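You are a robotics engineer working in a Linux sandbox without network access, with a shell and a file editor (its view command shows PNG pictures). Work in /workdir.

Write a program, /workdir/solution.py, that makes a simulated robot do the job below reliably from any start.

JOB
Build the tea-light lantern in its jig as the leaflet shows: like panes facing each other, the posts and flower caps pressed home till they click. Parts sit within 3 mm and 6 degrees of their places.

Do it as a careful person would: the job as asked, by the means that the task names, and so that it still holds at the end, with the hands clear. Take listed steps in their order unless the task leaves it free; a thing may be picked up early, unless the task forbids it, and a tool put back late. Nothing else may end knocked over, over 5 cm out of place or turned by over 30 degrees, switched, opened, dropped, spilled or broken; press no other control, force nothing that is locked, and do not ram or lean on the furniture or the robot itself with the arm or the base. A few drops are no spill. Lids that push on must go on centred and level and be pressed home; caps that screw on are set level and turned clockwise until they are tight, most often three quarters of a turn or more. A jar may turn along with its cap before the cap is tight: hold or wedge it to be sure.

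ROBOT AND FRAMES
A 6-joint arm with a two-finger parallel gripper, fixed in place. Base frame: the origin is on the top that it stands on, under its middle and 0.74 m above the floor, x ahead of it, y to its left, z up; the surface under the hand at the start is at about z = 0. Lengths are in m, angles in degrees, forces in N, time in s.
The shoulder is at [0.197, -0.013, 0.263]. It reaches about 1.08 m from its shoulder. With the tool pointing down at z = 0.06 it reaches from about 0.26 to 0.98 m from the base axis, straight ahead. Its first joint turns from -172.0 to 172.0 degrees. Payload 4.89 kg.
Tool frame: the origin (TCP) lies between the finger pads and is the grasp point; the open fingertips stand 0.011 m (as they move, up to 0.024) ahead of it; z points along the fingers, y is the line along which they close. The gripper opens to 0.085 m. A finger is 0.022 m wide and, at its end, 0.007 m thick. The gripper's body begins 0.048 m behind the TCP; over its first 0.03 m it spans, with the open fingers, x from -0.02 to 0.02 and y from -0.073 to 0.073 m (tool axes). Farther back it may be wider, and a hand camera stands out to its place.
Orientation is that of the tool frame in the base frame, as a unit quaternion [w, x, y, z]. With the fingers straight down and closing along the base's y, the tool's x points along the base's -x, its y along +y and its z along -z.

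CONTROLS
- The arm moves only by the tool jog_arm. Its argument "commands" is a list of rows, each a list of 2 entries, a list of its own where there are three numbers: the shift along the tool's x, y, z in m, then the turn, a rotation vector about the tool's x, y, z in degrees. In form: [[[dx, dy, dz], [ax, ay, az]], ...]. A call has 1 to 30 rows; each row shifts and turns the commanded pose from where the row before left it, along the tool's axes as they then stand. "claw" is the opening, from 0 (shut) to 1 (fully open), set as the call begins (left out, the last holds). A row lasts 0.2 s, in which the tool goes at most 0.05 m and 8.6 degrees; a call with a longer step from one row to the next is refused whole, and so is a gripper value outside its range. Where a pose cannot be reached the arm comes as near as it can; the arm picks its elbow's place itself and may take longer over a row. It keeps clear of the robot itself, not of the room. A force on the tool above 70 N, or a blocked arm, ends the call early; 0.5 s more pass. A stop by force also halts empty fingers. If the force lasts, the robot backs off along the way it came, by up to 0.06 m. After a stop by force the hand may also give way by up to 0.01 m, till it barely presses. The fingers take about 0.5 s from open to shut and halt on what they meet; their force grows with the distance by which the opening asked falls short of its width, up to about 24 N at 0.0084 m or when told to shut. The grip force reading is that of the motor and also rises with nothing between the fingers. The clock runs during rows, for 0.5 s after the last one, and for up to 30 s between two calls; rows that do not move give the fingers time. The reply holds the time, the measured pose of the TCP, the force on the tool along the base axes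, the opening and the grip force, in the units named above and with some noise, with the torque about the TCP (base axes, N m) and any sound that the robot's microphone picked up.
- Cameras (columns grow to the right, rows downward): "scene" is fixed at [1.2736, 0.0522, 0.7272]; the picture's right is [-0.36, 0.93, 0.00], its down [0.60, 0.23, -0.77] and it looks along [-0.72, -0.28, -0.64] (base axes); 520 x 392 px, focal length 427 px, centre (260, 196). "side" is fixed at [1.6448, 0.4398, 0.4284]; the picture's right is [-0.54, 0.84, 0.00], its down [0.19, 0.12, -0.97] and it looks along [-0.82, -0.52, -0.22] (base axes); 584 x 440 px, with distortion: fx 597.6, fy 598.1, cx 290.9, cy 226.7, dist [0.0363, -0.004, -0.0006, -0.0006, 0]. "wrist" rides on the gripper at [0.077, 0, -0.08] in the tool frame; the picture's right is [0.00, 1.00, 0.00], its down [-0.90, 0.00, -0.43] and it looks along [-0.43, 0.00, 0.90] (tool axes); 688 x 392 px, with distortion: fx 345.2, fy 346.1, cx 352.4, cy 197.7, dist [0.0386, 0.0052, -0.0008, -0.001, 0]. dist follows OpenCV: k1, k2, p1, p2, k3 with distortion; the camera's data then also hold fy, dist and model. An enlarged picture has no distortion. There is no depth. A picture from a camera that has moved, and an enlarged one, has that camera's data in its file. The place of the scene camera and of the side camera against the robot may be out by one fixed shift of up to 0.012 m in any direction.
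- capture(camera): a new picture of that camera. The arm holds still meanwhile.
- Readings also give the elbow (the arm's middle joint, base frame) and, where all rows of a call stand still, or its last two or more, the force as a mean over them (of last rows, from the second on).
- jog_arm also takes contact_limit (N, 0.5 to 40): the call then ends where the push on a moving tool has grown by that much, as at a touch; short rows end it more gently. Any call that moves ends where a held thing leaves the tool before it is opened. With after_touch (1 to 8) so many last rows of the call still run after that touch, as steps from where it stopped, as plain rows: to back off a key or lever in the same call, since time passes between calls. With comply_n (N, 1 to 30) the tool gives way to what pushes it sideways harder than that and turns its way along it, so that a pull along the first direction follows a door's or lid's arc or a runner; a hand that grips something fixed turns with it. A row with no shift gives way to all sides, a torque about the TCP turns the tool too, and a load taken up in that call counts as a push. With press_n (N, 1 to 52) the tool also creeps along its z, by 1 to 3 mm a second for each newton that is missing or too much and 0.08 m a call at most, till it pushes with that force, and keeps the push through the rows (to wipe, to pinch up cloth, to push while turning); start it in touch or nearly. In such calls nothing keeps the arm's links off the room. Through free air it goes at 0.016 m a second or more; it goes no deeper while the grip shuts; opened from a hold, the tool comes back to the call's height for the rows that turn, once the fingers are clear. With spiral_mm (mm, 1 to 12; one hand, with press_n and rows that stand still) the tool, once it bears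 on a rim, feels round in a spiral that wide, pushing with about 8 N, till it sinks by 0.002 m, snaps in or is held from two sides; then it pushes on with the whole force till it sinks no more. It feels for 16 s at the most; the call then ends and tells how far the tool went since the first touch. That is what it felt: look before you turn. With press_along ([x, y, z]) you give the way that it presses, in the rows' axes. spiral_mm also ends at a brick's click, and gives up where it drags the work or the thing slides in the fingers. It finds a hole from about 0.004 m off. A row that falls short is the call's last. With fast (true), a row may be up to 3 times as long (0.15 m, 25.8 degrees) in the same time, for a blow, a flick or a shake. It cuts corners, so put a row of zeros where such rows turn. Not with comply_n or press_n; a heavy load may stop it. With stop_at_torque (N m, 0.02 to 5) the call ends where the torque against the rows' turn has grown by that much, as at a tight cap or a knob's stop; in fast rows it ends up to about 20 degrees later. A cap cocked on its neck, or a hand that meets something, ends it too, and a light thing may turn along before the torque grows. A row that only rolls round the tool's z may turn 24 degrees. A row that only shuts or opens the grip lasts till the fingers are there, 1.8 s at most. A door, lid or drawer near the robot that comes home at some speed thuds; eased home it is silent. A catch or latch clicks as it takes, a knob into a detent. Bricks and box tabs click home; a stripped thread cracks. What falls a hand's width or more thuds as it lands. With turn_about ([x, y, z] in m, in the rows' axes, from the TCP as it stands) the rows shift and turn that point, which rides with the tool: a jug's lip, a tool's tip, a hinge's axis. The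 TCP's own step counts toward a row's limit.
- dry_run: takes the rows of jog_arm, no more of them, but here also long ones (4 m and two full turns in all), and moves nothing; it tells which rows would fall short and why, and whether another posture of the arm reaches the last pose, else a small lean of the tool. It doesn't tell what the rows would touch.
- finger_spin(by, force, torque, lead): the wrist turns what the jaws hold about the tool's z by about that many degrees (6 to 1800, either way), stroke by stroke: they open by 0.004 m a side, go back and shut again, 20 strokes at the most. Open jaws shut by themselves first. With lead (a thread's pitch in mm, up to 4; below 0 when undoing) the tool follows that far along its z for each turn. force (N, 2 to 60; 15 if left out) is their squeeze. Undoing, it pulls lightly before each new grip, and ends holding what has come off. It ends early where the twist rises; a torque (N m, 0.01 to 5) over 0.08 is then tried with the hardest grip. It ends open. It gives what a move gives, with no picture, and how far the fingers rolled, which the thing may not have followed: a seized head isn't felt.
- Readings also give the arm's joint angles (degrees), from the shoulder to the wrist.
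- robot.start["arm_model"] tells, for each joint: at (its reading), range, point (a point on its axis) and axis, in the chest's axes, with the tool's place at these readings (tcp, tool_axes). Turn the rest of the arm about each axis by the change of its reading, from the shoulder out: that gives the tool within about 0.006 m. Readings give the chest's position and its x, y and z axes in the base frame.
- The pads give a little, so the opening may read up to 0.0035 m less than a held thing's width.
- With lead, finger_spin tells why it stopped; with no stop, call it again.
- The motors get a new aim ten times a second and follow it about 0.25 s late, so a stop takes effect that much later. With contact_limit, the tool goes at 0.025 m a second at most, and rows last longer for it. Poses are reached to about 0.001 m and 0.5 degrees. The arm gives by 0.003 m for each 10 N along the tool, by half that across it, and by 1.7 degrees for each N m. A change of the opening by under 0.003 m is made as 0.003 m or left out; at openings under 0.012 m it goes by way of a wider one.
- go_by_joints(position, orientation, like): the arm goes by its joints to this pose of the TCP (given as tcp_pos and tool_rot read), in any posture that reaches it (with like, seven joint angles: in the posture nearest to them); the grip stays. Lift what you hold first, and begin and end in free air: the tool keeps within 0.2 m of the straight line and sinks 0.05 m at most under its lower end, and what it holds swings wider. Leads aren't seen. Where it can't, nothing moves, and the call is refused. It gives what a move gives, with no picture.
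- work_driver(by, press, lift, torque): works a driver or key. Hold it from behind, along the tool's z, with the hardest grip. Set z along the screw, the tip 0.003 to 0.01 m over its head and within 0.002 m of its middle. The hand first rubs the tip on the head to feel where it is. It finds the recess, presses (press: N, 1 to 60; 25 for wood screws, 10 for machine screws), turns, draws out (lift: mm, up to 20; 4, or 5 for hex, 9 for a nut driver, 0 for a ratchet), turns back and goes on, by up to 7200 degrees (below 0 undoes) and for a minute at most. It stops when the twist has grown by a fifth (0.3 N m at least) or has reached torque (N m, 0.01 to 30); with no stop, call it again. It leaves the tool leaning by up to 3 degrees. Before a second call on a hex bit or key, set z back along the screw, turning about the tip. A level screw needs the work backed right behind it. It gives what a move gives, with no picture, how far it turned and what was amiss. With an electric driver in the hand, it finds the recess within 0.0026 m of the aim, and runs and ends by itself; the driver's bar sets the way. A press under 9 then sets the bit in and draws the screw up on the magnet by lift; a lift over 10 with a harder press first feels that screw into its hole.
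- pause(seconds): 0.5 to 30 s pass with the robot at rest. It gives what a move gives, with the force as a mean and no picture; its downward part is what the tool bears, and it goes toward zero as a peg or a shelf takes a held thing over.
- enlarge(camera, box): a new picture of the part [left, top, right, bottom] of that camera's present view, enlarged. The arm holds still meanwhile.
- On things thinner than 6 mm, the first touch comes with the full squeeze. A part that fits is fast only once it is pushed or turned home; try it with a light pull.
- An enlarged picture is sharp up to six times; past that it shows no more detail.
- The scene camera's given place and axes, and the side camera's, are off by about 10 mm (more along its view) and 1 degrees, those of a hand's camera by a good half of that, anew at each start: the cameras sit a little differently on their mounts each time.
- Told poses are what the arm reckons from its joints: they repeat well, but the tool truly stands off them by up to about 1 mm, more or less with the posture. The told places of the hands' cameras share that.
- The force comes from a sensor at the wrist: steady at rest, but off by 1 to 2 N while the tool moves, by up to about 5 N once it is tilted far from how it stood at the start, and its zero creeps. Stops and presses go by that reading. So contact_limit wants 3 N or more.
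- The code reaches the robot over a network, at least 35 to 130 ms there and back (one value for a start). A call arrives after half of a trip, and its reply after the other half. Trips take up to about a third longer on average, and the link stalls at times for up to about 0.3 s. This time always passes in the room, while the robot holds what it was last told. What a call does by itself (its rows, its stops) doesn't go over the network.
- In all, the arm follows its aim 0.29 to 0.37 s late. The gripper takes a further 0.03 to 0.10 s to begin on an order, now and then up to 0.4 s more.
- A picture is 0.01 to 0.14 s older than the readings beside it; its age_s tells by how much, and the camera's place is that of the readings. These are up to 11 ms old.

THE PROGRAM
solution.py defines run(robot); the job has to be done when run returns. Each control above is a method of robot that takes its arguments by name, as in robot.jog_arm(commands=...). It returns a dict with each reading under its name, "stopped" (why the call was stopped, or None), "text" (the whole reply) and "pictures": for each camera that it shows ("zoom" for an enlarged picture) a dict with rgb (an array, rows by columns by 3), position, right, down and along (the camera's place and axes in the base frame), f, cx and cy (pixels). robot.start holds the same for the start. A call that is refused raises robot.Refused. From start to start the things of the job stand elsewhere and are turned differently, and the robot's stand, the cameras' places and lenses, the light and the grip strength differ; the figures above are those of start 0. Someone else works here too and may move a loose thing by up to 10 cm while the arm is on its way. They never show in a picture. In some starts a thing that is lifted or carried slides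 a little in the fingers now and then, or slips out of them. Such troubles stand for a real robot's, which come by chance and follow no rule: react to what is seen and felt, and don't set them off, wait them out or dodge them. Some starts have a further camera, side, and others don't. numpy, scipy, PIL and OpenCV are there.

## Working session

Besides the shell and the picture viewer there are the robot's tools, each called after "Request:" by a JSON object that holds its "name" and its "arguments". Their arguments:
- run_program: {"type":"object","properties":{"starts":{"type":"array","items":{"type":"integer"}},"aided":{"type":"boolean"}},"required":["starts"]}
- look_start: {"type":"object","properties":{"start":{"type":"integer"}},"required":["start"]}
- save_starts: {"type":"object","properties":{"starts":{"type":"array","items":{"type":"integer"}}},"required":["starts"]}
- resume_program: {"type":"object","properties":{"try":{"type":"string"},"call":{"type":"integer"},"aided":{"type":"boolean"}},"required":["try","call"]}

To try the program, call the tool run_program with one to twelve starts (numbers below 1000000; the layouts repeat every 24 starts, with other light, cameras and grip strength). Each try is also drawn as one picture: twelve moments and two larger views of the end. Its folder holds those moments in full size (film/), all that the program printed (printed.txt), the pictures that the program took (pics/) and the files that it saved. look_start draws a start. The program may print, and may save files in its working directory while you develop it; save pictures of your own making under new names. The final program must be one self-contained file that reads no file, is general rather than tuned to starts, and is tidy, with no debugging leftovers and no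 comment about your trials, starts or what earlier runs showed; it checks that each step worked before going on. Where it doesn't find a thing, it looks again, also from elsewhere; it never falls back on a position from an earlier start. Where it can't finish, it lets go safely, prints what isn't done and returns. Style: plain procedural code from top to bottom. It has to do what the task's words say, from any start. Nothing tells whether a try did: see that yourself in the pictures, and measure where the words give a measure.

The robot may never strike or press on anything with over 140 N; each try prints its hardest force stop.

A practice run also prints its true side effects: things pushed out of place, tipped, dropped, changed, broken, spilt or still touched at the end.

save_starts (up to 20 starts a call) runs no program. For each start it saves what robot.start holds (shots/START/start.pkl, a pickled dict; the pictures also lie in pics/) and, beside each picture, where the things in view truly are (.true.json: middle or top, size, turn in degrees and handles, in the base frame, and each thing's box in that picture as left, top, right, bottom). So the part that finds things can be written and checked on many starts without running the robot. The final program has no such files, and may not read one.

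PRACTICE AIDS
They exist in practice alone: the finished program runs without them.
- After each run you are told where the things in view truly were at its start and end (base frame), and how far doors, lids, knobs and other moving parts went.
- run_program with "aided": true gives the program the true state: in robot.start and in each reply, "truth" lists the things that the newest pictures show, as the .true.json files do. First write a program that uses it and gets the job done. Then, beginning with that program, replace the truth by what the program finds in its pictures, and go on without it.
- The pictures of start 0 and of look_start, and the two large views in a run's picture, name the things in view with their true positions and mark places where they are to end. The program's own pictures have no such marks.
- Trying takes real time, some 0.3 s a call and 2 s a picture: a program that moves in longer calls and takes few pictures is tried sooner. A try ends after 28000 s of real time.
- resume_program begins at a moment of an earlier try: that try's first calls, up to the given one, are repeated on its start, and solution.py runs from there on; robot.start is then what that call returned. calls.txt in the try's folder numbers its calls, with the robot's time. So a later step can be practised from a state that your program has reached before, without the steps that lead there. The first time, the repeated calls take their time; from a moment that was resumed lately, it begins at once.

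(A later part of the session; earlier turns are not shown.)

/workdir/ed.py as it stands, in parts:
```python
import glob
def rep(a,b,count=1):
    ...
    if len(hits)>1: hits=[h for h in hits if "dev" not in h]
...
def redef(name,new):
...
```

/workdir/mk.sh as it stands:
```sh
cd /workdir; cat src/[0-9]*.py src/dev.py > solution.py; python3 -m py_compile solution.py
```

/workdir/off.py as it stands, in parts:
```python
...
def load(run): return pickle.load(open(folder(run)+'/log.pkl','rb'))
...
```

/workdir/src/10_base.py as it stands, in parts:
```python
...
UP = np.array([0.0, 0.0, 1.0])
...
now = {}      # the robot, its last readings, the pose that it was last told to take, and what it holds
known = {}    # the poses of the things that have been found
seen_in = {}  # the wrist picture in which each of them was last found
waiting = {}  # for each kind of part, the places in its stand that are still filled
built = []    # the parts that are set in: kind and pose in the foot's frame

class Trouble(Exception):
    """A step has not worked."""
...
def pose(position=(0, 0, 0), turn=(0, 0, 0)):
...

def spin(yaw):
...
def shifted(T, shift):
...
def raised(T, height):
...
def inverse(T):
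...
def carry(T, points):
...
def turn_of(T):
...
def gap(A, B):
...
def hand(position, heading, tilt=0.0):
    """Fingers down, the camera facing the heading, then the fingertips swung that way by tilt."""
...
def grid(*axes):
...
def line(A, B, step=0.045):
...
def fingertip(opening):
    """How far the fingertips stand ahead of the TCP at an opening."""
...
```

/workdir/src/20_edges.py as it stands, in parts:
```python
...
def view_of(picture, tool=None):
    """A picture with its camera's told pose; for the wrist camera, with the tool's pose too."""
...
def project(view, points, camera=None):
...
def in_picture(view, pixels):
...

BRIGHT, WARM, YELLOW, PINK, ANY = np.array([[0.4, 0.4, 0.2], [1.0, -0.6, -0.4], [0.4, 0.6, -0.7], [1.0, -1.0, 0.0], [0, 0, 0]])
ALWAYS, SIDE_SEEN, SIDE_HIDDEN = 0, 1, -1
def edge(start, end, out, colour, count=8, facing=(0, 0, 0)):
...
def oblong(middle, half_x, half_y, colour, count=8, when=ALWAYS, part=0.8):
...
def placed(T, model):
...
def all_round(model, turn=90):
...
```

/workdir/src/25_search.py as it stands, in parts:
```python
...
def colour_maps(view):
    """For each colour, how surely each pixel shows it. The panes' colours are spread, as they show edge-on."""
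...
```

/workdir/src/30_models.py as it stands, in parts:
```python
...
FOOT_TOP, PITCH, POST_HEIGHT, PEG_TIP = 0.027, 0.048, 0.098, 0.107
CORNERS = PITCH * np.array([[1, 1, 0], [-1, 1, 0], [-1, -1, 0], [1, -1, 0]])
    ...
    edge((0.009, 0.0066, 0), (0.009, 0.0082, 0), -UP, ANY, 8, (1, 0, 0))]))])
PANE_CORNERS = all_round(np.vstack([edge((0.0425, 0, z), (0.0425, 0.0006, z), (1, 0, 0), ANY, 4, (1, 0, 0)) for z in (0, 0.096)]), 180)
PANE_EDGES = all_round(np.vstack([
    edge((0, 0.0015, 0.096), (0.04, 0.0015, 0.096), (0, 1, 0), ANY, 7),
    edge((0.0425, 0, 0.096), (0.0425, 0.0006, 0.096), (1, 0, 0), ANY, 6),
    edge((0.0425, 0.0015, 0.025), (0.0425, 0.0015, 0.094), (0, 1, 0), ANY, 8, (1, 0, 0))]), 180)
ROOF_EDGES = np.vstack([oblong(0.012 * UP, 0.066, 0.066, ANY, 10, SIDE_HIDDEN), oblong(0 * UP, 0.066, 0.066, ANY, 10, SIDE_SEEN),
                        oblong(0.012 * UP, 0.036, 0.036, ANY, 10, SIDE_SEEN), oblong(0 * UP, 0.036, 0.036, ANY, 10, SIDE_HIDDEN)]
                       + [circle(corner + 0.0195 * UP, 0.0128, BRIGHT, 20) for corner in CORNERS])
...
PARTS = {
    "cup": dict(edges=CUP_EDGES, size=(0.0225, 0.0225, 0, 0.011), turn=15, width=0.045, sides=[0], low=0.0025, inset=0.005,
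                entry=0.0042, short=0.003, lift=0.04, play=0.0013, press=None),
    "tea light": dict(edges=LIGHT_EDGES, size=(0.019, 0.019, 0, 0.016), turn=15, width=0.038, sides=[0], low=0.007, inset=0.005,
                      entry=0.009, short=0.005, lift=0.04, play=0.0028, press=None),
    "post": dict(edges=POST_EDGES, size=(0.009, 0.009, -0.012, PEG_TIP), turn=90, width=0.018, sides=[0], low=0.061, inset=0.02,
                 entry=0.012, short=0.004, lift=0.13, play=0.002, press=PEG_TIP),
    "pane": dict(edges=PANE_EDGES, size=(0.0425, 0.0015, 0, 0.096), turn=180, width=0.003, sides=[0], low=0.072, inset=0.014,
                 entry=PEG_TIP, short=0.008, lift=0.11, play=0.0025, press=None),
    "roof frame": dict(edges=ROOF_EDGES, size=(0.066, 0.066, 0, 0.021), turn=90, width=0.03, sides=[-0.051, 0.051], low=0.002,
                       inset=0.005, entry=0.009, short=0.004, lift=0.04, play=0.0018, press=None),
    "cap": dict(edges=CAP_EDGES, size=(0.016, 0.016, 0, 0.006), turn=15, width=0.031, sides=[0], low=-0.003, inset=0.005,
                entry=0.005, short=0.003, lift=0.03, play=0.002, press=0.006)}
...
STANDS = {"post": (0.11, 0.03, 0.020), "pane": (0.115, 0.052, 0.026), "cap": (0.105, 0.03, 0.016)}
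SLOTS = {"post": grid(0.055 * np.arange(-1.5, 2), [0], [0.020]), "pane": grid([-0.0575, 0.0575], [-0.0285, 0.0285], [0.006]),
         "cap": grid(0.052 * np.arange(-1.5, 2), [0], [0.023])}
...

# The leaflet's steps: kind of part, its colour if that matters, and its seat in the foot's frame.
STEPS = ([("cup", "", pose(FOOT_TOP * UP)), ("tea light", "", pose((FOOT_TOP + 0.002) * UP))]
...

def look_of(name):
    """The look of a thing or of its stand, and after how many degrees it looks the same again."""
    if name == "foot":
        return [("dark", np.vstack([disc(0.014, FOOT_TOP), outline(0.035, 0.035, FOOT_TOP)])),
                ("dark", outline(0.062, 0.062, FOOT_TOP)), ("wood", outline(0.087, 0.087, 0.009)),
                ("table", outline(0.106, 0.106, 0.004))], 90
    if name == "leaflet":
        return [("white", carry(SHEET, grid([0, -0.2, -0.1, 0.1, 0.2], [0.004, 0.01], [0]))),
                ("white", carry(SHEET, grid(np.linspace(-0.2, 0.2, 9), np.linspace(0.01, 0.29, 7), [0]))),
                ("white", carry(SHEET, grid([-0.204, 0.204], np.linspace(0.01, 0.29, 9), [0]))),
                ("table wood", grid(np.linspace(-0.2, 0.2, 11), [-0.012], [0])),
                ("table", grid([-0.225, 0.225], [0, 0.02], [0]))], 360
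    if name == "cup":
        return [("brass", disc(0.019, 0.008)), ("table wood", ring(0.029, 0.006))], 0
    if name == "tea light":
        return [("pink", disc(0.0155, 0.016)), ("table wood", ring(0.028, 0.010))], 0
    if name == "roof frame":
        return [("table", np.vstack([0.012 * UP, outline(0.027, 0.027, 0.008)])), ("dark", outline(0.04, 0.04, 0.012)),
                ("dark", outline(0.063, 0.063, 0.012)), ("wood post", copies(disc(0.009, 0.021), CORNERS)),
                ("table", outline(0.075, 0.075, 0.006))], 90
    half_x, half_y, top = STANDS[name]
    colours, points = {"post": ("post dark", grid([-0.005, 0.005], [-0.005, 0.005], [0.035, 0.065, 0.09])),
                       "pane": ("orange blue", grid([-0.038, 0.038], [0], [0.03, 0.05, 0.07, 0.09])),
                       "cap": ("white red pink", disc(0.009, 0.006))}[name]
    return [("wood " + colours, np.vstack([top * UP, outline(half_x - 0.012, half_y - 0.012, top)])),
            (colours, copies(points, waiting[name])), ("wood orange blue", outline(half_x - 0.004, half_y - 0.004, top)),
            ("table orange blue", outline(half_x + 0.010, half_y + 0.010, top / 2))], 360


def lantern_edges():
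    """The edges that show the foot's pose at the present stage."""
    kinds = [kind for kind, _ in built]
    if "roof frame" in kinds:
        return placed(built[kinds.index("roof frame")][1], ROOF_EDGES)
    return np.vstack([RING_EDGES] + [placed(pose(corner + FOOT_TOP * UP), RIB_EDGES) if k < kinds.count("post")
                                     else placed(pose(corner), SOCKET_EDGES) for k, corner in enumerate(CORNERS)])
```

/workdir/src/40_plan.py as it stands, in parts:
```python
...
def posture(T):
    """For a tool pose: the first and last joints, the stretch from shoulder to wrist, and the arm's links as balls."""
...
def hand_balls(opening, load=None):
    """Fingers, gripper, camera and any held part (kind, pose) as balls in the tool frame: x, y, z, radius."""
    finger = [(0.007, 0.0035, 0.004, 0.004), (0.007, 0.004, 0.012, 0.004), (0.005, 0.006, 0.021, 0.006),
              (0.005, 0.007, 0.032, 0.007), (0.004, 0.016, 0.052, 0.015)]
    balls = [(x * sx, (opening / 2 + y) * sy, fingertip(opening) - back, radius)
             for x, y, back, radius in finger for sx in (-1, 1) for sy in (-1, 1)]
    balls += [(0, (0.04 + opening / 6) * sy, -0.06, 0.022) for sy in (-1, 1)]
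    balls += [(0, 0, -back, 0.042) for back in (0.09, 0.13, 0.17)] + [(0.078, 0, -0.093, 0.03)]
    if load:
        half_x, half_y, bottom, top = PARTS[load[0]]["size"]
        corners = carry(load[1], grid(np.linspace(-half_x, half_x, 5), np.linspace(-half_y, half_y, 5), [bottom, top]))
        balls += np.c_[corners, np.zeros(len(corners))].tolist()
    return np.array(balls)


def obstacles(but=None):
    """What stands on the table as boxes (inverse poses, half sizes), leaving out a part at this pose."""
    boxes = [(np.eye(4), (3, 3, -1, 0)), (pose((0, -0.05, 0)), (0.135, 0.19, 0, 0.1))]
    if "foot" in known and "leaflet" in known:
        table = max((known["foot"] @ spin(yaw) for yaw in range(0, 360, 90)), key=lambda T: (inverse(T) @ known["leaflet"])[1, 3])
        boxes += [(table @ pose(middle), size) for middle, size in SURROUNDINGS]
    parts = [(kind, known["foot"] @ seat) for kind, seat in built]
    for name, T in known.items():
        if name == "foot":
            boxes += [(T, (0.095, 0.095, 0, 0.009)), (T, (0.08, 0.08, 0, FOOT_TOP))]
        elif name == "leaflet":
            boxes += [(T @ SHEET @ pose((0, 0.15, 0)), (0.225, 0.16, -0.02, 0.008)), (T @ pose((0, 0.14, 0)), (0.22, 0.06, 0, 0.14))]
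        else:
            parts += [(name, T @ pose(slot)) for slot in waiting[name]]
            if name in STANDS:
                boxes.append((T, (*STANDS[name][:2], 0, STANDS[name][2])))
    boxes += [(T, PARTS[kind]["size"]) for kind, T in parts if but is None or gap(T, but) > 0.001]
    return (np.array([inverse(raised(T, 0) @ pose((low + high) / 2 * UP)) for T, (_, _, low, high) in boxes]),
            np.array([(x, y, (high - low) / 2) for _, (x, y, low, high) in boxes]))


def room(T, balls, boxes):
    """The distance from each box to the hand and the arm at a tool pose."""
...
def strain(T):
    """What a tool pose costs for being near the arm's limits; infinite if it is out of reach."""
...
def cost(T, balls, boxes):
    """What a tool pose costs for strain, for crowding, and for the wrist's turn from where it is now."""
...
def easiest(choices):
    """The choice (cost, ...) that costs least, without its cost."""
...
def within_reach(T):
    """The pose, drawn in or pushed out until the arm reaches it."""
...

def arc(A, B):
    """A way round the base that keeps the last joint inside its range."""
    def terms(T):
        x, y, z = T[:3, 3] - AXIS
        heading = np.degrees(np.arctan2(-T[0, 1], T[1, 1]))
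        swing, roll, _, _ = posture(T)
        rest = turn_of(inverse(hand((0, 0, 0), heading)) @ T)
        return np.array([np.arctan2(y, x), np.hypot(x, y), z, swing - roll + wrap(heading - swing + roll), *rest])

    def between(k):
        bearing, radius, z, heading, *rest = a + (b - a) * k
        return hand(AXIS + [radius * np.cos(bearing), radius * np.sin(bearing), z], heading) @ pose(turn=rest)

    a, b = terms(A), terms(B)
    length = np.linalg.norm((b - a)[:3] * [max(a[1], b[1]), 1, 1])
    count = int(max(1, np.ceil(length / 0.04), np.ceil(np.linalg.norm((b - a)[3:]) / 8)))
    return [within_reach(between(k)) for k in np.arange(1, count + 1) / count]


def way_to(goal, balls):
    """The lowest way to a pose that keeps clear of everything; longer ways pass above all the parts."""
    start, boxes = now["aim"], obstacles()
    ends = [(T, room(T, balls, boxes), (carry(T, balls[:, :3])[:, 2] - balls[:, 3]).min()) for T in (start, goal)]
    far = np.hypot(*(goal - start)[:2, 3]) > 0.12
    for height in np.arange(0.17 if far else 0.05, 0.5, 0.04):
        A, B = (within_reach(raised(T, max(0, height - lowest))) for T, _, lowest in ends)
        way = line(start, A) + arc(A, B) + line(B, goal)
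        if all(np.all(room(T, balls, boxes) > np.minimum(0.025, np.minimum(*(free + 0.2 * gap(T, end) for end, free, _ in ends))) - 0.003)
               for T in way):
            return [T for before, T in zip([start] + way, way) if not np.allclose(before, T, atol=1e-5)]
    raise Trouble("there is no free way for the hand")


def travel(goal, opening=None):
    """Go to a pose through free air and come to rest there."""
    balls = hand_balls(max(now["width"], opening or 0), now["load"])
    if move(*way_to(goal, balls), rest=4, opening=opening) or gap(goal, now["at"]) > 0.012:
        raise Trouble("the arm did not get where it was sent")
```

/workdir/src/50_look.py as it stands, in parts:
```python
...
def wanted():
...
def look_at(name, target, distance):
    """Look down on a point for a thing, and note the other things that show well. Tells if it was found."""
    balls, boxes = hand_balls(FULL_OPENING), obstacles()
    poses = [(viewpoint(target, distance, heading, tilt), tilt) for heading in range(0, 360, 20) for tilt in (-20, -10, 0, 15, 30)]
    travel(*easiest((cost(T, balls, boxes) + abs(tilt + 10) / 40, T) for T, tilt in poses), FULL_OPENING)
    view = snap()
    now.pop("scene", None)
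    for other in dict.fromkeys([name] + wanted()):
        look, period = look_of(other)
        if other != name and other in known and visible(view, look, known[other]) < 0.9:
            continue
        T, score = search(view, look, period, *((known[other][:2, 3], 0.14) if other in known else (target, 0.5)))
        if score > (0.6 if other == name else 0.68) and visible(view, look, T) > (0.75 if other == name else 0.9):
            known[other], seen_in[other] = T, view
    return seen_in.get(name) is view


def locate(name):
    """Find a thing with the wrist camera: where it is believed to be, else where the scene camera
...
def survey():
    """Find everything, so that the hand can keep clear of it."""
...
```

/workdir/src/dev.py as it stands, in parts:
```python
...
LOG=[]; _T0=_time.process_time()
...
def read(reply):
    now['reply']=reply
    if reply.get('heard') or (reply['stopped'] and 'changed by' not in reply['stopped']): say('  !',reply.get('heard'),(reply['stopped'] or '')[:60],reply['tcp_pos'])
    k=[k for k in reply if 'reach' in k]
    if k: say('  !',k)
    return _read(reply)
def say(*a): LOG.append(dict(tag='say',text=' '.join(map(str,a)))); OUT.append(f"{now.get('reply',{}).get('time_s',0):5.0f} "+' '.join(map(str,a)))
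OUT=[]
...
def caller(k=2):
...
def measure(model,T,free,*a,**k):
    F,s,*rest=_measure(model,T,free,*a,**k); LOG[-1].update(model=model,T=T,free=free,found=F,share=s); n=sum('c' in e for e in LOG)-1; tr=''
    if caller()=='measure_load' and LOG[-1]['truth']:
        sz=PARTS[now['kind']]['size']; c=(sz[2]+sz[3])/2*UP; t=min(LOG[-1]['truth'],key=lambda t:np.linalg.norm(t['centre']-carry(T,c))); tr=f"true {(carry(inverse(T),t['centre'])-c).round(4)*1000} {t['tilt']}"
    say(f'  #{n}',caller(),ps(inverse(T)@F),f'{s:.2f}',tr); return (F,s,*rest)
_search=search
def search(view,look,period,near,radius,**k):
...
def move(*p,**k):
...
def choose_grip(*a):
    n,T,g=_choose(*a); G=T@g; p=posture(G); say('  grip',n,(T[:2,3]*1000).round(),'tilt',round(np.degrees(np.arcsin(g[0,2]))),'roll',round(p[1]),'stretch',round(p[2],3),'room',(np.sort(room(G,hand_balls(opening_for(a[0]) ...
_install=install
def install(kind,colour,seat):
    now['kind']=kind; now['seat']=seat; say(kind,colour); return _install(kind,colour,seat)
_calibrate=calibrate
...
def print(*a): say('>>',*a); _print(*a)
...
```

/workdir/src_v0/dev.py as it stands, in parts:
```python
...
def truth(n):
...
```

```bash
cd /workdir && python3 - <<'E'
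from ed import *
import re
rep('''BRIGHT, WARM, YELLOW, PINK, ANY = np.array([[0.4, 0.4, 0.2], [1.0, -0.6, -0.4], [0.4, 0.6, -0.7], [1.0, -1.0, 0.0], [0, 0, 0]])''',
'''BRIGHT, WARM, YELLOW, ANY = np.array([[0.4, 0.4, 0.2], [1.0, -0.6, -0.4], [0.4, 0.6, -0.7], [0, 0, 0]])
PINK, ORANGE, BLUE = np.array([[1.0, -1.0, 0.0], [0.8, -0.5, -0.6], [-0.6, -0.3, 0.9]])''')
s=open('src/30_models.py').read()
a=s.index('PANE_CORNERS ='); b=s.index('ROOF_EDGES =')
s=s[:a]+s[b:]
a=s.index('# The leaflet\'s steps:'); b=s.index('def look_of')
s=s[:a]+'''
def pane_edges(colour):
    """The edges of a pane as seen end on in its slot, and its two corners that show when it is held."""
    top_corner = edge((0.0425, 0, 0.096), (0.0425, 0.0006, 0.096), (1, 0, 0), ANY, 5, (1, 0, 0))
    in_slot = [edge((0.0425, 0, 0.096), (0.0425, 0.0006, 0.096), (1, 0, 0), colour, 5, (-1, 0, 0)),
               edge((0, 0.0015, 0.096), (0.04, 0.0015, 0.096), (0, 1, 0), colour, 7),
               edge((0.0425, 0.0015, 0.025), (0.0425, 0.0015, 0.094), (0, 1, 0), colour, 8, (1, 0, 0))]
    in_hand = [edge((0.0425, 0, 0), (0.0425, 0.0004, 0), (1, 0, 0), colour, 5, (1, 0, 0))]
    return {name: all_round(np.vstack(rows + [top_corner]), 180) for name, rows in (("edges", in_slot), ("corners", in_hand))}


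def step(kind, seat, **details):
    return dict(PARTS[kind], kind=kind, seat=seat, **details)


# The leaflet's steps, with each part's seat in the foot's frame.
STEPS = ([step("cup", pose(FOOT_TOP * UP)), step("tea light", pose((FOOT_TOP + 0.002) * UP))]
         + [step("post", pose(corner + FOOT_TOP * UP)) for corner in CORNERS]
         + [step("pane", spin(yaw) @ pose((0, PITCH, FOOT_TOP)), colour=name, **pane_edges(colour))
            for name, colour, yaws in (("orange", ORANGE, (0, 180)), ("blue", BLUE, (90, 270))) for yaw in yaws]
         + [step("roof frame", pose((FOOT_TOP + POST_HEIGHT) * UP))]
         + [step("cap", pose(corner + (FOOT_TOP + POST_HEIGHT + 0.016) * UP)) for corner in CORNERS])


'''+s[b:]
s=s.replace('"pane": dict(edges=PANE_EDGES, size','"pane": dict(size')
s=s.replace('''def lantern_edges():
    """The edges that show the foot's pose at the present stage."""
    kinds = [kind for kind, _ in built]
    if "roof frame" in kinds:
        return placed(built[kinds.index("roof frame")][1], ROOF_EDGES)
''','''def edges_of(name):
    """The edges of a loose thing or of its stand."""
    if name not in STANDS:
        return PARTS[name]["edges"]
    half_x, half_y, top = STANDS[name]
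    return np.vstack([oblong(top * UP, half_x, half_y, WARM, 12, SIDE_HIDDEN), oblong(0 * UP, half_x, half_y, WARM, 12, SIDE_SEEN)])


def lantern_edges():
    """The edges that show the foot's pose at the present stage."""
    kinds = [part["kind"] for part in built]
    if "roof frame" in kinds:
        return placed(built[kinds.index("roof frame")]["seat"], ROOF_EDGES)
''')
open('src/30_models.py','w').write(s)
rep('''PARTS[load[0]]["size"]''','''load[0]["size"]''')
rep('''(kind, known["foot"] @ seat) for kind, seat in built]''','''(part["kind"], known["foot"] @ part["seat"]) for part in built]''')
rep('''any held part (kind, pose)''','''any load (a part and its pose)''')
rep('''built = []    # the parts that are set in: kind and pose in the foot's frame''','''built = []    # the parts that are set in''')
rep('''            known[other], seen_in[other] = T, view
''','''            known[other], seen_in[other] = T, view
            if other in PARTS:
                known[other] = fit([view], edges_of(other), T, "xyc", (0.006, 0.004, 0.002))[0]
''')
E
cat > src/60_job.py <<'E'


# ---------------------------------------------------------------- the steps

def grip_on(part, side, tilt):
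    """The tool's pose in a part's frame; a tilted finger holds a flat part with its lower corner."""
    corner = 0.012 * np.sin(np.radians(tilt)) * (part["inset"] < 0.01)
    T = hand((0, side, 0), 0, tilt) @ pose((-corner, 0, part["inset"] - fingertip(part["width"])))
    tips = hand_balls(part["width"])[:4]
    return raised(T, part["low"] - (carry(T, tips[:, :3])[:, 2] - tips[:, 3]).min())


def opening_for(part):
    return part["width"] + 0.014


def hover_for(part):
    """How far over a grip the fingertips clear the part."""
    return part["size"][3] - part["low"] + 0.025


def ways_in(part, held):
    """Each way round that a held part can be set in: its cost, and the seat turned that way."""
    balls, boxes = hand_balls(opening_for(part)), obstacles()
    turned = [part["seat"] @ spin(yaw) for yaw in range(0, 360, part["turn"])]
    return [(cost(known["foot"] @ T @ inverse(held), balls, boxes), T) for T in turned]


def colour_at(slot):
    T = known["pane"] @ pose(slot)
    pixels = project(seen_in["pane"], carry(T, grid(np.linspace(-0.04, 0.04, 9), [0], [0.093])))
    columns, rows = np.rint(pixels[in_picture(seen_in["pane"], pixels)]).astype(int).T
    return max(("orange", "blue"), key=lambda colour: colour_maps(seen_in["pane"])[colour][rows, columns].sum())


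def choose_grip(part):
    """The easiest of the waiting parts: its number, its pose turned for the grip, and the grip."""
    kind, balls = part["kind"], hand_balls(opening_for(part))
    places = [(number, known[kind] @ pose(slot)) for number, slot in enumerate(waiting[kind])
              if kind != "pane" or colour_at(slot) == part["colour"]]
    choices = []
    for tilt in (0, -10, 10, -20, 20, -30, 30, -40, 40):
        if choices and min(choice[0] for choice in choices) < abs(tilt) / 8:
            break
        for side in part["sides"]:
            grip = grip_on(part, side, tilt)
            later = min(choice[0] for choice in ways_in(part, inverse(grip))) / 4 + abs(tilt) / 8
            for number, place in places:
                boxes = obstacles(but=place)
                for T in (place @ spin(yaw) for yaw in range(0, 360, part["turn"])):
                    choices.append((later + cost(T @ grip, balls, boxes) + strain(raised(T @ grip, part["lift"])), number, T, grip))
    return easiest(choices)


def pick(part):
    """Find a waiting part, measure it, grip it and lift it clear."""
    kind = part["kind"]
    locate(kind)
    number, place, grip = choose_grip(part)
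    travel(raised(place @ grip, hover_for(part)), opening_for(part))
    free = "xy" if part["turn"] < 90 else "xyac" if kind == "pane" else "xyc"
    found, share = measure(part["edges"], place, free, grid([0, -0.002, 0.002], [0, -0.002, 0.002, -0.004, 0.004], [0]))
    if share < 0.35:
        raise Trouble(f"the {kind} is not where it was seen")
    grasp = pose((*found[:2, 3], place[2, 3]), np.degrees(np.arctan2(found[1, 0], found[0, 0])) * UP) @ grip
    now["aim"] = now["at"]
    move(raised(grasp, hover_for(part) - 0.015))
    if move(grasp, step=0.005, contact_limit=5):
        raise Trouble(f"the fingers met something on their way to the {kind}")
    move(rest=1, opening=0)
    if abs(now["width"] - part["width"]) > min(0.004, part["width"] / 2):
        raise Trouble(f"the fingers did not close on the {kind}")
    now["load"], now["source"] = (part, inverse(grip)), grasp
    move(raised(grasp, 0.025), step=0.01)
    move(raised(grasp, part["lift"]), step=0.03)
    return number


def measure_load():
    """Measure how the part sits in the fingers, where it may have slid."""
    part, held = now["load"]
    believed = now["at"] @ held
    if part["kind"] == "pane":
        pivot = pose((part["low"] + 0.01) * UP)
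        found, share = measure(placed(inverse(pivot), part["corners"]), believed @ pivot, "zb", reach=0.008)
        found = found @ inverse(pivot)
    else:
        free = "xyzb" if part["turn"] < 90 else "xyzabc"
        found, share = measure(part["edges"], believed, free, grid([0, -0.003, 0.003], [0], [0, -0.003, 0.003, -0.006]))
    if share > 0.3:
        now["load"] = part, inverse(now["at"]) @ found


def measure_lantern():
    """Follow the foot through the play that it has in its jig."""
    foot, share = measure(lantern_edges(), known["foot"], "xyc")
    if share > 0.3 and gap(foot, known["foot"]) < 0.003:
        known["foot"] = foot


def set_in(part):
    """Bring the held part over its seat and lower it in, feeling for the way if it lands on an edge."""
    seat, = easiest(ways_in(*now["load"]))

    def tool_at(height):
        return raised(known["foot"] @ seat @ inverse(now["load"][1]), height)

    def height():
        return (inverse(known["foot"] @ seat) @ now["at"] @ now["load"][1])[2, 3]

    for _ in range(3):
        travel(tool_at(part["entry"] + 0.032))
        measure_load()
        measure_lantern()
        now["aim"] = now["at"]
        move(tool_at(part["entry"] + 0.006), rest=3)
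        now["aim"] = now["at"]
        move(tool_at(part["entry"] + 0.003), tool_at(-0.002), step=0.005, contact_limit=5)
        feel = {}
        while part["kind"] != "pane" and height() > part["short"]:
            before = height()
            move(rest=4, press_n=8, press_along=(-now["at"][2, :3]).tolist(), **feel)
            if before - height() < 0.0015 and feel:
                break
            feel = {"spiral_mm": 3} if before - height() < 0.0015 else {}
        if height() < part["short"]:
            now["load"] = None
            move(rest=1, opening=opening_for(part))
            move(raised(now["at"], hover_for(part)), rest=4)
            return seat
        move(raised(now["at"], part["entry"] + 0.02 - height()), step=0.01)
    raise Trouble(f"the {part['kind']} would not go in")


def check(part, seat):
    """See that a part sits on its seat."""
    place = known["foot"] @ seat
    found, share = measure(part["edges"], place, "xy")
    if share < 0.25 or gap(found, place) > part["play"]:
        raise Trouble(f"the {part['kind']} does not sit right")


def press_home(part):
    """Press on a part with the shut fingers until it clicks."""
    place = known["foot"] @ part["seat"]
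    top = carry(place, (part["press"] + fingertip(0)) * UP)
    balls, boxes = hand_balls(0), obstacles(but=place)
    heading = np.degrees(np.arctan2(-now["at"][0, 1], now["at"][1, 1]))
    T, = easiest((cost(T, balls, boxes), T) for T in (hand(top, heading + turn) for turn in range(0, 360, 30)))
    move(raised(T, 0.02), raised(T, 0.01), opening=0, rest=3)
    now["aim"] = now["at"]
    if move(raised(T, 0.005), raised(T, -0.004), step=0.004, contact_limit=4):
        for force in (20, 28, 36):
            move(rest=3, press_n=force)
            if now["clicked"]:
                break
    move(raised(now["at"], 0.04))
    if not now["clicked"]:
        raise Trouble(f"the {part['kind']} did not click home")


def back_off():
    """Open the empty fingers a little and rise clear."""
    move(rest=1, opening=now["width"] + 0.012)
    move(within_reach(raised(now["at"], np.clip(0.2 - now["at"][2, 3], 0.02, 0.07))))


def install(part):
    kind = part["kind"]
    for attempts_left in range(2, -1, -1):
        try:
            number = pick(part)
            rest, waiting[kind] = waiting[kind], np.delete(waiting[kind], number, 0)
            now["clicked"] = False
            try:
                turned = set_in(part)
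            except Trouble:
                waiting[kind] = rest
                raise
            break
        except Trouble as trouble:
            print(f"{kind}: {trouble}")
            if not attempts_left or now["load"]:
                raise
            back_off()
    built.append(part)
    check(part, turned)
    if part["press"]:
        press_home(part)


def run(robot):
    for table in (now, known, seen_in, waiting, built):
        table.clear()
    now.update(robot=robot, load=None, mount=np.eye(4))
    read(robot.start)
    now["aim"] = now["at"]
    waiting.update({kind: SLOTS.get(kind, np.zeros((1, 3))) for kind in PARTS})
    try:
        survey()
        for part in STEPS:
            install(part)
        print("The lantern is built.")
    except Trouble as trouble:
        print(f"Stopped: {trouble}.")
    back_off()
E
python3 - <<'E'
s=open('/workdir/src/dev.py').read()
s=s.replace("room(G,hand_balls(opening_for(a[0]))","room(G,hand_balls(opening_for(a[0]))")
s=s.replace('''def install(kind,colour,seat):
    now['kind']=kind; now['seat']=seat; say(kind,colour); return _install(kind,colour,seat)''','''def install(part):
    now['kind']=part['kind']; now['seat']=part['seat']; say(part['kind'],part.get('colour','')); return _install(part)''')
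a=s.index("    if caller()=='measure_load' and"); b=s.index("    say(f'  #{n}'")
s=s[:a]+'''    if caller()=='pick' and LOG[-1]['truth']: tr=versus(F)
'''+s[b:]
s=s.replace("_search=search",'''def nearest(T):
    sz=PARTS[now['kind']]['size']; c=(sz[2]+sz[3])/2*UP
    L=[t for t in now['reply'].get('truth') or [] if now['kind'].split()[0] in t['name'] and 'stand' not in t['name'] and 'rack' not in t['name']]
    return (min(L,key=lambda t:np.linalg.norm(t['centre']-carry(T,c))) if L else None),c
def versus(T):
    t,c=nearest(T)
    return f"| true-est {((carry(inverse(T),t['centre'])-c)*1000).round(1).tolist()} t{t['tilt']}" if t else ''
_measure_load=measure_load
def measure_load():
    _measure_load(); OUT[-1]+=versus(now['at']@now['load'][1])
_search=search''')
s=s.replace("    k=[k for k in reply if 'reach' in k]","""    if 'left the tool' in str(reply['stopped']) or reply.get('heard') not in (None,'snap'):
        now['robot'].pause(seconds=1); say('  DROP from',(now['source'][:3,3]*1000).round().tolist() if 'source' in now else '')
        for cam in ('wrist','scene'):
            r=now['robot'].capture(camera=cam); LOG.append(dict(tag='drop '+cam,c=view_of(r['pictures'][cam],now['at'] if cam=='wrist' else None),mount=now['mount'],at=now['at'],load=now['load'],known=dict(known),waiting=dict(waiting),built=list(built),truth=r.get('truth'),t=reply['time_s']))
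            say('   ',[(t['centre'],t['tilt']) for t in r.get('truth') or [] if now['kind'].split()[0] in t['name']])
    k=[k for k in reply if 'reach' in k]""")
open('/workdir/src/dev.py','w').write(s)
E
cat > sim.py <<'E'
"""offline planner test: kinematics only"""
import sys,pickle,numpy as np,time
from off import *
import off
G=globals()
exec(''.join(open(f).read() for f in sorted(glob.glob('/workdir/src/[0-9]*.py'))))
np.set_printoptions(suppress=True,precision=3)
def layouts():
    try: return pickle.load(open('layouts.pkl','rb'))
    except FileNotFoundError: pass
    import tab; out={}
    for s in range(24):
        d=pickle.load(open(f'shots/{s}/start.pkl','rb')); TT=tab.truth(s); known.clear(); now['scene']=view_of(d['pictures']['scene']); waiting.update({kind: SLOTS.get(kind, np.zeros((1, 3))) for kind in PARTS})
        guess('foot'); [guess(n) for n in wanted()]; sh=[]
        for n,tn in [('cup','brass cup'),('tea light','pink tea light'),('post','corner post'),('pane','pane'),('roof frame','roof frame'),('cap','flower cap')]:
            L=[t for t in TT if tn in t['name']]; c=np.mean([t['centre'] for t in L],0)*[1,1,0]
            if n in known and n!='pane': sh.append(c-known[n][:3,3])
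            known[n]=pose(c,L[0]['yaw']*UP) if n=='pane' else pose(c,turn_of(known[n]))
        for n in('foot','leaflet'): known[n]=shifted(known[n],np.median(sh,0))
        out[s]=(dict(known),{k:v for k,v in d.items() if k!='pictures'})
    pickle.dump(out,open('layouts.pkl','wb')); return out
class Robot:
    class Refused(Exception): pass
    def __init__(s,d): s.start=d; w,x,y,z=d['tool_rot']; s.T=pose(d['tcp_pos'],Rotation.from_quat([x,y,z,w]).as_rotvec(degrees=True)); s.w=.085; s.t=0; s.worst={}
    def jog_arm(s,commands,claw=None,contact_limit=None,press_n=None,**k):
        for sh,tu in commands:
            assert np.linalg.norm(sh)<=.05 and np.linalg.norm(tu)<=8.6
            s.T=s.T@pose(sh,tu); s.t+=.2 if not contact_limit else max(.2,np.linalg.norm(sh)/.025)
            p=posture(s.T); b=obstacles(); r=room(s.T,hand_balls(s.w),b)
            if 'foot' in known and 'leaflet' in known: s.worst['wall']=min(s.worst.get('wall',9),r[2:4].min())
            s.worst['smin']=min(s.worst.get('smin',9),p[2]); s.worst['smax']=max(s.worst.get('smax',0),p[2]); s.worst['roll']=max(s.worst.get('roll',0),abs(p[1]))
        s.t+=.6
        if claw is not None: s.w=max(claw*.0852,now['part']['width'] if claw==0 else 0)
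        q=Rotation.from_matrix(s.T[:3,:3]).as_quat()
        return dict(tcp_pos=s.T[:3,3],tool_rot=[q[3],*q[:3]],gripper_width=s.w,stopped='touch' if contact_limit==4 else None,heard='snap' if press_n else None)
def snap(*a,**k): return {}
def guess(name): known[name]=TRUE[name]; return True
def measure(model,T,*a,**k): return T,1.0
def fit(views,model,T,*a,**k): return T,1.0,np.eye(4)
def visible(*a): return 1.0
def search(view,look,period,near,radius):
    f=sys._getframe(1).f_locals; return TRUE[f['other']],0.9*(f['other']==f['name'])
def colour_at(slot): return 'orange' if slot[0]*slot[1]>0 else 'blue'
_install=install
def install(part): now['part']=part; _install(part)
_choose=choose_grip
def choose_grip(part):
    n,T,g=_choose(part); TILTS.append(round(np.degrees(np.arcsin(g[0,2])))); return n,T,g
if __name__=='__main__':
    LL=layouts()
    for s in map(int,sys.argv[1:]):
        TRUE,d=LL[s%24]; TRUE=dict(TRUE); TILTS=[]; r=Robot(d); t0=time.time(); sys.stdout.write(f'{s} ')
        run(r); print('   ',round(r.t),'s',{k:round(float(v),3) for k,v in r.worst.items()},TILTS,round(time.time()-t0))
E
python3 sim.py 0 && (python3 sim.py $(seq 1 11) > /tmp/a & python3 sim.py $(seq 12 23) > /tmp/b; wait; cat /tmp/a /tmp/b)
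```

```text
Traceback (most recent call last):
  File "/workdir/sim.py", line 50, in <module>
    LL=layouts()
  File "/workdir/sim.py", line 14, in layouts
    guess('foot'); [guess(n) for n in wanted()]; sh=[]
    ~~~~~^^^^^^^^
  File "/workdir/sim.py", line 37, in guess
    def guess(name): known[name]=TRUE[name]; return True
                                 ^^^^
NameError: name 'TRUE' is not defined. Did you mean: 'True'?
```

```bash
cd /workdir && sed -i 's/^class Robot:/LL=layouts()\nclass Robot:/; /^    LL=layouts()/d' sim.py && export OMP_NUM_THREADS=1 && python3 sim.py 0 && (python3 sim.py $(seq 1 11) > /tmp/a & python3 sim.py $(seq 12 23) > /tmp/b; wait; cat /tmp/a /tmp/b)
```

```text
0 cap: the hand has no room or reach for it
cap: the hand has no room or reach for it
cap: the hand has no room or reach for it
Stopped: the hand has no room or reach for it.
    328 s {'smin': 0.232, 'smax': 0.775, 'roll': 138.354, 'wall': 0.121} [0, 30, 0, 0, 0, -10, 0, 0, 0, 0, 0] 5
1 cap: the hand has no room or reach for it
cap: the hand has no room or reach for it
cap: the hand has no room or reach for it
Stopped: the hand has no room or reach for it.
    330 s {'smin': 0.254, 'smax': 0.806, 'roll': 158.005, 'wall': 0.193} [0, -40, 0, 0, 0, 0, 0, 0, 0, 0, 0] 5
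2 cap: the hand has no room or reach for it
cap: the hand has no room or reach for it
cap: the hand has no room or reach for it
Stopped: the hand has no room or reach for it.
    324 s {'smin': 0.208, 'smax': 0.762, 'roll': 143.236, 'wall': 0.124} [0, 0, 0, 0, -10, -20, 0, 0, 0, 0, 0] 4
3 roof frame: there is no free way for the hand
Stopped: there is no free way for the hand.
    321 s {'smin': 0.225, 'smax': 0.807, 'roll': 151.982, 'wall': 0.048} [0, 0, 0, 0, 0, 10, 10, -40, -20, 30, 0] 3
4 cap: the hand has no room or reach for it
cap: the hand has no room or reach for it
cap: the hand has no room or reach for it
Stopped: the hand has no room or reach for it.
    326 s {'smin': 0.221, 'smax': 0.778, 'roll': 139.736, 'wall': 0.12} [0, 0, 0, 0, 0, -10, 0, 0, 0, 0, 0] 4
5 Stopped: there is no free way for the hand.
    34 s {'smin': 0.449, 'smax': 0.65, 'roll': 109.657, 'wall': 0.018} [] 0
6 cap: the hand has no room or reach for it
cap: the hand has no room or reach for it
cap: the hand has no room or reach for it
Stopped: the hand has no room or reach for it.
    339 s {'smin': 0.213, 'smax': 0.807, 'roll': 109.408, 'wall': 0.018} [0, -20, 0, 0, 10, 20, 0, 20, 0, 10, 0] 5
7 cap: the hand has no room or reach for it
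cap: the hand has no room or reach for it
cap: the hand has no room or reach for it
Stopped: the hand has no room or reach for it.
    331 s {'smin': 0.207, 'smax': 0.774, 'roll': 151.695, 'wall': 0.055} [0, 0, 0, 0, -10, -20, 0, 0, 0, 0, 0] 5
8 cap: the hand has no room or reach for it
cap: the hand has no room or reach for it
cap: the hand has no room or reach for it
Stopped: the hand has no room or reach for it.
    335 s {'smin': 0.178, 'smax': 0.781, 'roll': 150.579, 'wall': 0.049} [0, 0, 0, 0, -10, -20, 0, 0, 0, 0, 0] 5
9 cap: the hand has no room or reach for it
cap: the hand has no room or reach for it
cap: the hand has no room or reach for it
Stopped: the hand has no room or reach for it.
    331 s {'smin': 0.2, 'smax': 0.775, 'roll': 151.883, 'wall': 0.086} [0, 0, 0, 0, -10, -20, 0, 0, 0, 0, 0] 5
10 cap: the hand has no room or reach for it
cap: the hand has no room or reach for it
cap: the hand has no room or reach for it
Stopped: the hand has no room or reach for it.
    330 s {'smin': 0.203, 'smax': 0.767, 'roll': 143.659, 'wall': 0.097} [0, 0, 0, 0, 10, -10, 0, 0, 0, 0, 0] 4
11 cap: the hand has no room or reach for it
cap: the hand has no room or reach for it
cap: the hand has no room or reach for it
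Stopped: the hand has no room or reach for it.
    326 s {'smin': 0.203, 'smax': 0.775, 'roll': 141.02, 'wall': 0.075} [0, 0, 0, 0, -10, -20, 0, 0, 0, 0, 0] 4
12 cap: the hand has no room or reach for it
cap: the hand has no room or reach for it
cap: the hand has no room or reach for it
Stopped: the hand has no room or reach for it.
    338 s {'smin': 0.333, 'smax': 0.807, 'roll': 120.345, 'wall': 0.097} [0, 0, 0, 0, 0, 0, 0, 10, 0, 0, 0] 5
13 cap: the hand has no room or reach for it
cap: the hand has no room or reach for it
cap: the hand has no room or reach for it
Stopped: the hand has no room or reach for it.
    329 s {'smin': 0.195, 'smax': 0.77, 'roll': 162.353, 'wall': 0.048} [0, 0, 0, 0, 10, 20, 0, 0, 0, -10, 0] 4
14 cap: the hand has no room or reach for it
cap: the hand has no room or reach for it
cap: the hand has no room or reach for it
Stopped: the hand has no room or reach for it.
    337 s {'smin': 0.308, 'smax': 0.798, 'roll': 135.382, 'wall': 0.143} [0, 0, 0, 0, 10, 20, 0, 20, 0, 20, 0] 5
15 cap: the hand has no room or reach for it
cap: the hand has no room or reach for it
cap: the hand has no room or reach for it
Stopped: the hand has no room or reach for it.
    331 s {'smin': 0.173, 'smax': 0.779, 'roll': 144.51, 'wall': 0.144} [0, 0, 0, 0, 20, -30, 0, 0, 0, 0, 0] 5
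16 cap: the hand has no room or reach for it
cap: the hand has no room or reach for it
cap: the hand has no room or reach for it
Stopped: the hand has no room or reach for it.
    337 s {'smin': 0.197, 'smax': 0.77, 'roll': 130.22, 'wall': 0.037} [0, 40, 0, 0, 0, -10, 0, 0, 0, -10, 0] 5
17 cap: the hand has no room or reach for it
cap: the hand has no room or reach for it
cap: the hand has no room or reach for it
Stopped: the hand has no room or reach for it.
    325 s {'smin': 0.193, 'smax': 0.765, 'roll': 147.194, 'wall': 0.155} [0, 0, 0, 0, 0, 0, 0, 0, 0, 0, 0] 5
18 cap: the hand has no room or reach for it
cap: the hand has no room or reach for it
cap: the hand has no room or reach for it
Stopped: the hand has no room or reach for it.
    334 s {'smin': 0.268, 'smax': 0.769, 'roll': 120.783, 'wall': 0.047} [0, 0, 0, 0, 0, 10, 0, 20, 0, 20, 0] 5
19 cap: the hand has no room or reach for it
cap: the hand has no room or reach for it
cap: the hand has no room or reach for it
Stopped: the hand has no room or reach for it.
    334 s {'smin': 0.196, 'smax': 0.748, 'roll': 150.911, 'wall': 0.083} [0, 0, 0, 0, 10, -20, 0, 0, 0, 0, 0] 5
20 cap: the hand has no room or reach for it
cap: the hand has no room or reach for it
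cap: the hand has no room or reach for it
Stopped: the hand has no room or reach for it.
    325 s {'smin': 0.209, 'smax': 0.77, 'roll': 137.498, 'wall': 0.069} [0, 0, 0, 0, -10, -20, 0, 0, 0, 0, 0] 4
21 cap: the hand has no room or reach for it
cap: the hand has no room or reach for it
cap: the hand has no room or reach for it
Stopped: the hand has no room or reach for it.
    328 s {'smin': 0.205, 'smax': 0.751, 'roll': 147.406, 'wall': 0.107} [0, 0, 0, 0, 10, 30, 0, 0, 0, 0, 0] 4
22 cap: the hand has no room or reach for it
cap: the hand has no room or reach for it
cap: the hand has no room or reach for it
Stopped: the hand has no room or reach for it.
    333 s {'smin': 0.197, 'smax': 0.77, 'roll': 150.234, 'wall': 0.126} [0, 0, 0, 0, 0, 20, 0, 0, 0, 0, 0] 5
23 cap: the hand has no room or reach for it
cap: the hand has no room or reach for it
cap: the hand has no room or reach for it
Stopped: the hand has no room or reach for it.
    334 s {'smin': 0.18, 'smax': 0.757, 'roll': 147.53, 'wall': 0.119} [0, 0, 0, 10, 10, -20, 0, 0, 0, 0, 0] 5
```

```bash
cd /workdir && python3 - <<'E'
from ed import *
rep('size=(0.066, 0.066, 0, 0.021)','size=(0.066, 0.066, 0, 0.012)')
rep('low=-0.003','low=-0.002')
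s=open('sim.py').read()
s=s.replace("if __name__","""_way_to=way_to
def way_to(goal,balls):
    try: return _way_to(goal,balls)
    except Trouble:
        start,boxes=now['aim'],obstacles(); print('  start',start[:3,3],start[:3,2],np.round(posture(start)[:3],2),'goal',goal[:3,3],goal[:3,2],np.round(posture(goal)[:3],2))
        ends = [(T, room(T, balls, boxes), (carry(T, balls[:, :3])[:, 2] - balls[:, 3]).min()) for T in (start, goal)]
        for height in np.arange(.17,.4,.08):
            A, B = (within_reach(raised(T, max(0, height - lowest))) for T, _, lowest in ends); way = line(start, A) + arc(A, B) + line(B, goal)
            M=np.array([room(T, balls, boxes) - np.minimum(0.025, np.minimum(*(free + 0.2 * gap(T, end) for end, free, _ in ends))) + 0.003 for T in way])
            print('   h',round(height,2),len(way),[(int(b),int(M[:,b].argmin()),round(float(M[:,b].min()),3)) for b in np.flatnonzero(M.min(0)<0)])
        raise
if __name__""")
open('sim.py','w').write(s)
E
export OMP_NUM_THREADS=1; (python3 sim.py $(seq 0 11) > /tmp/a & python3 sim.py $(seq 12 23) > /tmp/b; wait; cat /tmp/a /tmp/b)
```

```text
0 The lantern is built.
    426 s {'smin': 0.232, 'smax': 0.806, 'roll': 147.655, 'wall': 0.121} [0, 30, 0, 0, 0, -10, 0, 0, 0, 0, 0, -10, -20, -20, 20] 5
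1 The lantern is built.
    425 s {'smin': 0.254, 'smax': 0.806, 'roll': 158.005, 'wall': 0.193} [0, -40, 0, 0, 0, 0, 0, 0, 0, 0, 0, 10, 20, 20, 20] 5
2 The lantern is built.
    417 s {'smin': 0.208, 'smax': 0.798, 'roll': 143.236, 'wall': 0.124} [0, 0, 0, 0, -10, -20, 0, 0, 0, 0, 0, 0, 0, 0, 0] 4
3   start [ 0.152 -0.339  0.065] [-0.  0. -1.] [-97.16  85.66   0.23] goal [ 0.236 -0.655  0.191] [-0.  0. -1.] [-86.33  93.67   0.59]
   h 0.17 13 [(1, 0, -0.001)]
   h 0.25 16 [(1, 0, -0.002)]
   h 0.33 20 [(1, 0, -0.003)]
roof frame: there is no free way for the hand
Stopped: there is no free way for the hand.
    321 s {'smin': 0.225, 'smax': 0.807, 'roll': 151.982, 'wall': 0.048} [0, 0, 0, 0, 0, 10, 10, -40, -20, 30, 0] 3
4 The lantern is built.
    423 s {'smin': 0.221, 'smax': 0.782, 'roll': 139.736, 'wall': 0.12} [0, 0, 0, 0, 0, -10, 0, 0, 0, 0, 0, 20, 20, 20, 10] 5
5   start [ 0.419 -0.276  0.305] [ 0.03   0.171 -0.985] [-58.54  41.03   0.46] goal [0.207 0.134 0.263] [ 0.129 -0.224 -0.966] [21.22 80.92  0.24]
   h 0.17 20 [(2, 8, -0.022)]
   h 0.25 20 [(2, 8, -0.022)]
   h 0.33 21 [(2, 8, -0.029)]
Stopped: there is no free way for the hand.
    34 s {'smin': 0.449, 'smax': 0.65, 'roll': 109.657, 'wall': 0.018} [] 0
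6 The lantern is built.
    434 s {'smin': 0.213, 'smax': 0.807, 'roll': 109.408, 'wall': 0.018} [0, -20, 0, 0, 10, 20, 0, 20, 0, 10, 0, 0, 0, 0, -10] 5
7 The lantern is built.
    427 s {'smin': 0.207, 'smax': 0.805, 'roll': 151.695, 'wall': 0.055} [0, 0, 0, 0, -10, -20, 0, 0, 0, 0, 0, 10, 10, 10, 10] 5
8 The lantern is built.
    431 s {'smin': 0.178, 'smax': 0.786, 'roll': 150.579, 'wall': 0.049} [0, 0, 0, 0, -10, -20, 0, 0, 0, 0, 0, 10, 10, 20, 20] 5
9 The lantern is built.
    431 s {'smin': 0.2, 'smax': 0.808, 'roll': 151.883, 'wall': 0.086} [0, 0, 0, 0, -10, -20, 0, 0, 0, 0, 0, 10, 10, 20, -20] 5
10 The lantern is built.
    425 s {'smin': 0.203, 'smax': 0.806, 'roll': 147.253, 'wall': 0.097} [0, 0, 0, 0, 10, -10, 0, 0, 0, 0, 0, 0, 0, -10, 20] 5
11 The lantern is built.
    423 s {'smin': 0.203, 'smax': 0.786, 'roll': 141.02, 'wall': 0.075} [0, 0, 0, 0, -10, -20, 0, 0, 0, 0, 0, 0, 0, 10, 20] 5
12 The lantern is built.
    433 s {'smin': 0.224, 'smax': 0.807, 'roll': 120.345, 'wall': 0.097} [0, 0, 0, 0, 0, 0, 0, 10, 0, 0, 0, 0, 0, 0, -10] 5
13 The lantern is built.
    429 s {'smin': 0.195, 'smax': 0.793, 'roll': 162.353, 'wall': 0.048} [0, 0, 0, 0, 10, 20, 0, 0, 0, -10, 0, 0, -10, 20, 30] 5
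14 The lantern is built.
    435 s {'smin': 0.222, 'smax': 0.798, 'roll': 135.382, 'wall': 0.143} [0, 0, 0, 0, 10, 20, 0, 20, 0, 20, 0, 0, -10, -20, -20] 5
15 The lantern is built.
    425 s {'smin': 0.173, 'smax': 0.785, 'roll': 144.51, 'wall': 0.144} [0, 0, 0, 0, 20, -30, 0, 0, 0, 0, 0, 10, 10, 20, 20] 5
16 The lantern is built.
    428 s {'smin': 0.197, 'smax': 0.77, 'roll': 135.706, 'wall': 0.037} [0, 40, 0, 0, 0, -10, 0, 0, 0, -10, 0, 0, 0, 0, 0] 5
17 The lantern is built.
    417 s {'smin': 0.193, 'smax': 0.801, 'roll': 147.194, 'wall': 0.155} [0, 0, 0, 0, 0, 0, 0, 0, 0, 0, 0, 0, 10, 10, 10] 5
18 The lantern is built.
    432 s {'smin': 0.231, 'smax': 0.769, 'roll': 120.783, 'wall': 0.047} [0, 0, 0, 0, 0, 10, 0, 20, 0, 20, 0, 0, -10, -20, -30] 5
19 The lantern is built.
    430 s {'smin': 0.196, 'smax': 0.783, 'roll': 150.911, 'wall': 0.083} [0, 0, 0, 0, 10, -20, 0, 0, 0, 0, 0, 10, 20, 20, 20] 5
20 The lantern is built.
    415 s {'smin': 0.209, 'smax': 0.77, 'roll': 137.498, 'wall': 0.069} [0, 0, 0, 0, -10, -20, 0, 0, 0, 0, 0, 0, 0, 0, 0] 5
21 The lantern is built.
    426 s {'smin': 0.205, 'smax': 0.793, 'roll': 149.998, 'wall': 0.107} [0, 0, 0, 0, 10, 30, 0, 0, 0, 0, 0, 0, 10, 20, 40] 5
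22 The lantern is built.
    430 s {'smin': 0.197, 'smax': 0.796, 'roll': 150.317, 'wall': 0.126} [0, 0, 0, 0, 0, 20, 0, 0, 0, 0, 0, 0, 10, 30, 40] 5
23 The lantern is built.
    429 s {'smin': 0.18, 'smax': 0.792, 'roll': 147.53, 'wall': 0.119} [0, 0, 0, 10, 10, -20, 0, 0, 0, 0, 0, 10, 10, 20, 20] 5
```

```bash
cd /workdir && python3 - <<'E'
from ed import *
rep('''def arc(A, B):
    """A way round the base that keeps the last joint inside its range."""''','''def arc(A, B, bulge):
    """A way round the base that keeps the last joint inside its range, and swings out by the bulge."""''')
rep('''        bearing, radius, z, heading, *rest = a + (b - a) * k
''','''        bearing, radius, z, heading, *rest = a + (b - a) * k
        radius += bulge * np.sin(np.pi * k)
''')
rep('''    length = np.linalg.norm((b - a)[:3] * [max(a[1], b[1]), 1, 1])
''','''    length = np.linalg.norm((b - a)[:3] * [max(a[1], b[1]), 1, 1]) + 2 * bulge
''')
redef('way_to','''
def way_to(goal, balls):
    """The lowest way to a pose that keeps well clear of everything, or else the least crowded one.
    Longer ways pass above all the parts."""
    ends, boxes, crowded = (now["aim"], goal), obstacles(), []
    at_ends = [room(T, balls, boxes) for T in ends]
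    far = np.hypot(*(goal - ends[0])[:2, 3]) > 0.12
    for height, bulge in grid(np.arange(0.17 if far else 0.05, 0.5, 0.04), [0, 0.08]):
        A, B = (within_reach(raised(T, max(0, height - (carry(T, balls[:, :3])[:, 2] - balls[:, 3]).min()))) for T in ends)
        way = line(ends[0], A) + arc(A, B, bulge) + line(B, goal)
        way = [T for before, T in zip([ends[0]] + way, way) if not np.allclose(before, T, atol=1e-5)]
        free = np.array([room(T, balls, boxes) for T in way + [goal]])
        wish = [np.minimum(*(there + 0.2 * gap(T, end) for end, there in zip(ends, at_ends))) for T in way + [goal]]
        lack = (np.minimum(wish, 0.025) - free).max()
        if lack < 0.003:
            return way
        if np.all(free > np.minimum(0.01, np.minimum(*at_ends)) - 0.003):
            crowded.append((lack, way))
    return easiest(crowded)[0]
''')
s=open('sim.py').read().replace('arc(A, B)','arc(A, B, 0)'); open('sim.py','w').write(s)
E
export OMP_NUM_THREADS=1; python3 sim.py 3 5 6; bash mk.sh
```

```text
3 The lantern is built.
    434 s {'smin': 0.225, 'smax': 0.807, 'roll': 151.982, 'wall': 0.048} [0, 0, 0, 0, 0, 10, 10, -40, -20, 30, 0, 0, 0, 0, 0] 4
5 The lantern is built.
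    440 s {'smin': 0.223, 'smax': 0.803, 'roll': 152.716, 'wall': 0.011} [0, -30, 0, 0, 10, 30, 0, 0, 0, 0, 0, 0, 0, -10, 20] 5
6 The lantern is built.
    434 s {'smin': 0.213, 'smax': 0.807, 'roll': 109.408, 'wall': 0.018} [0, -20, 0, 0, 10, 20, 0, 20, 0, 10, 0, 0, 0, 0, -10] 5
```

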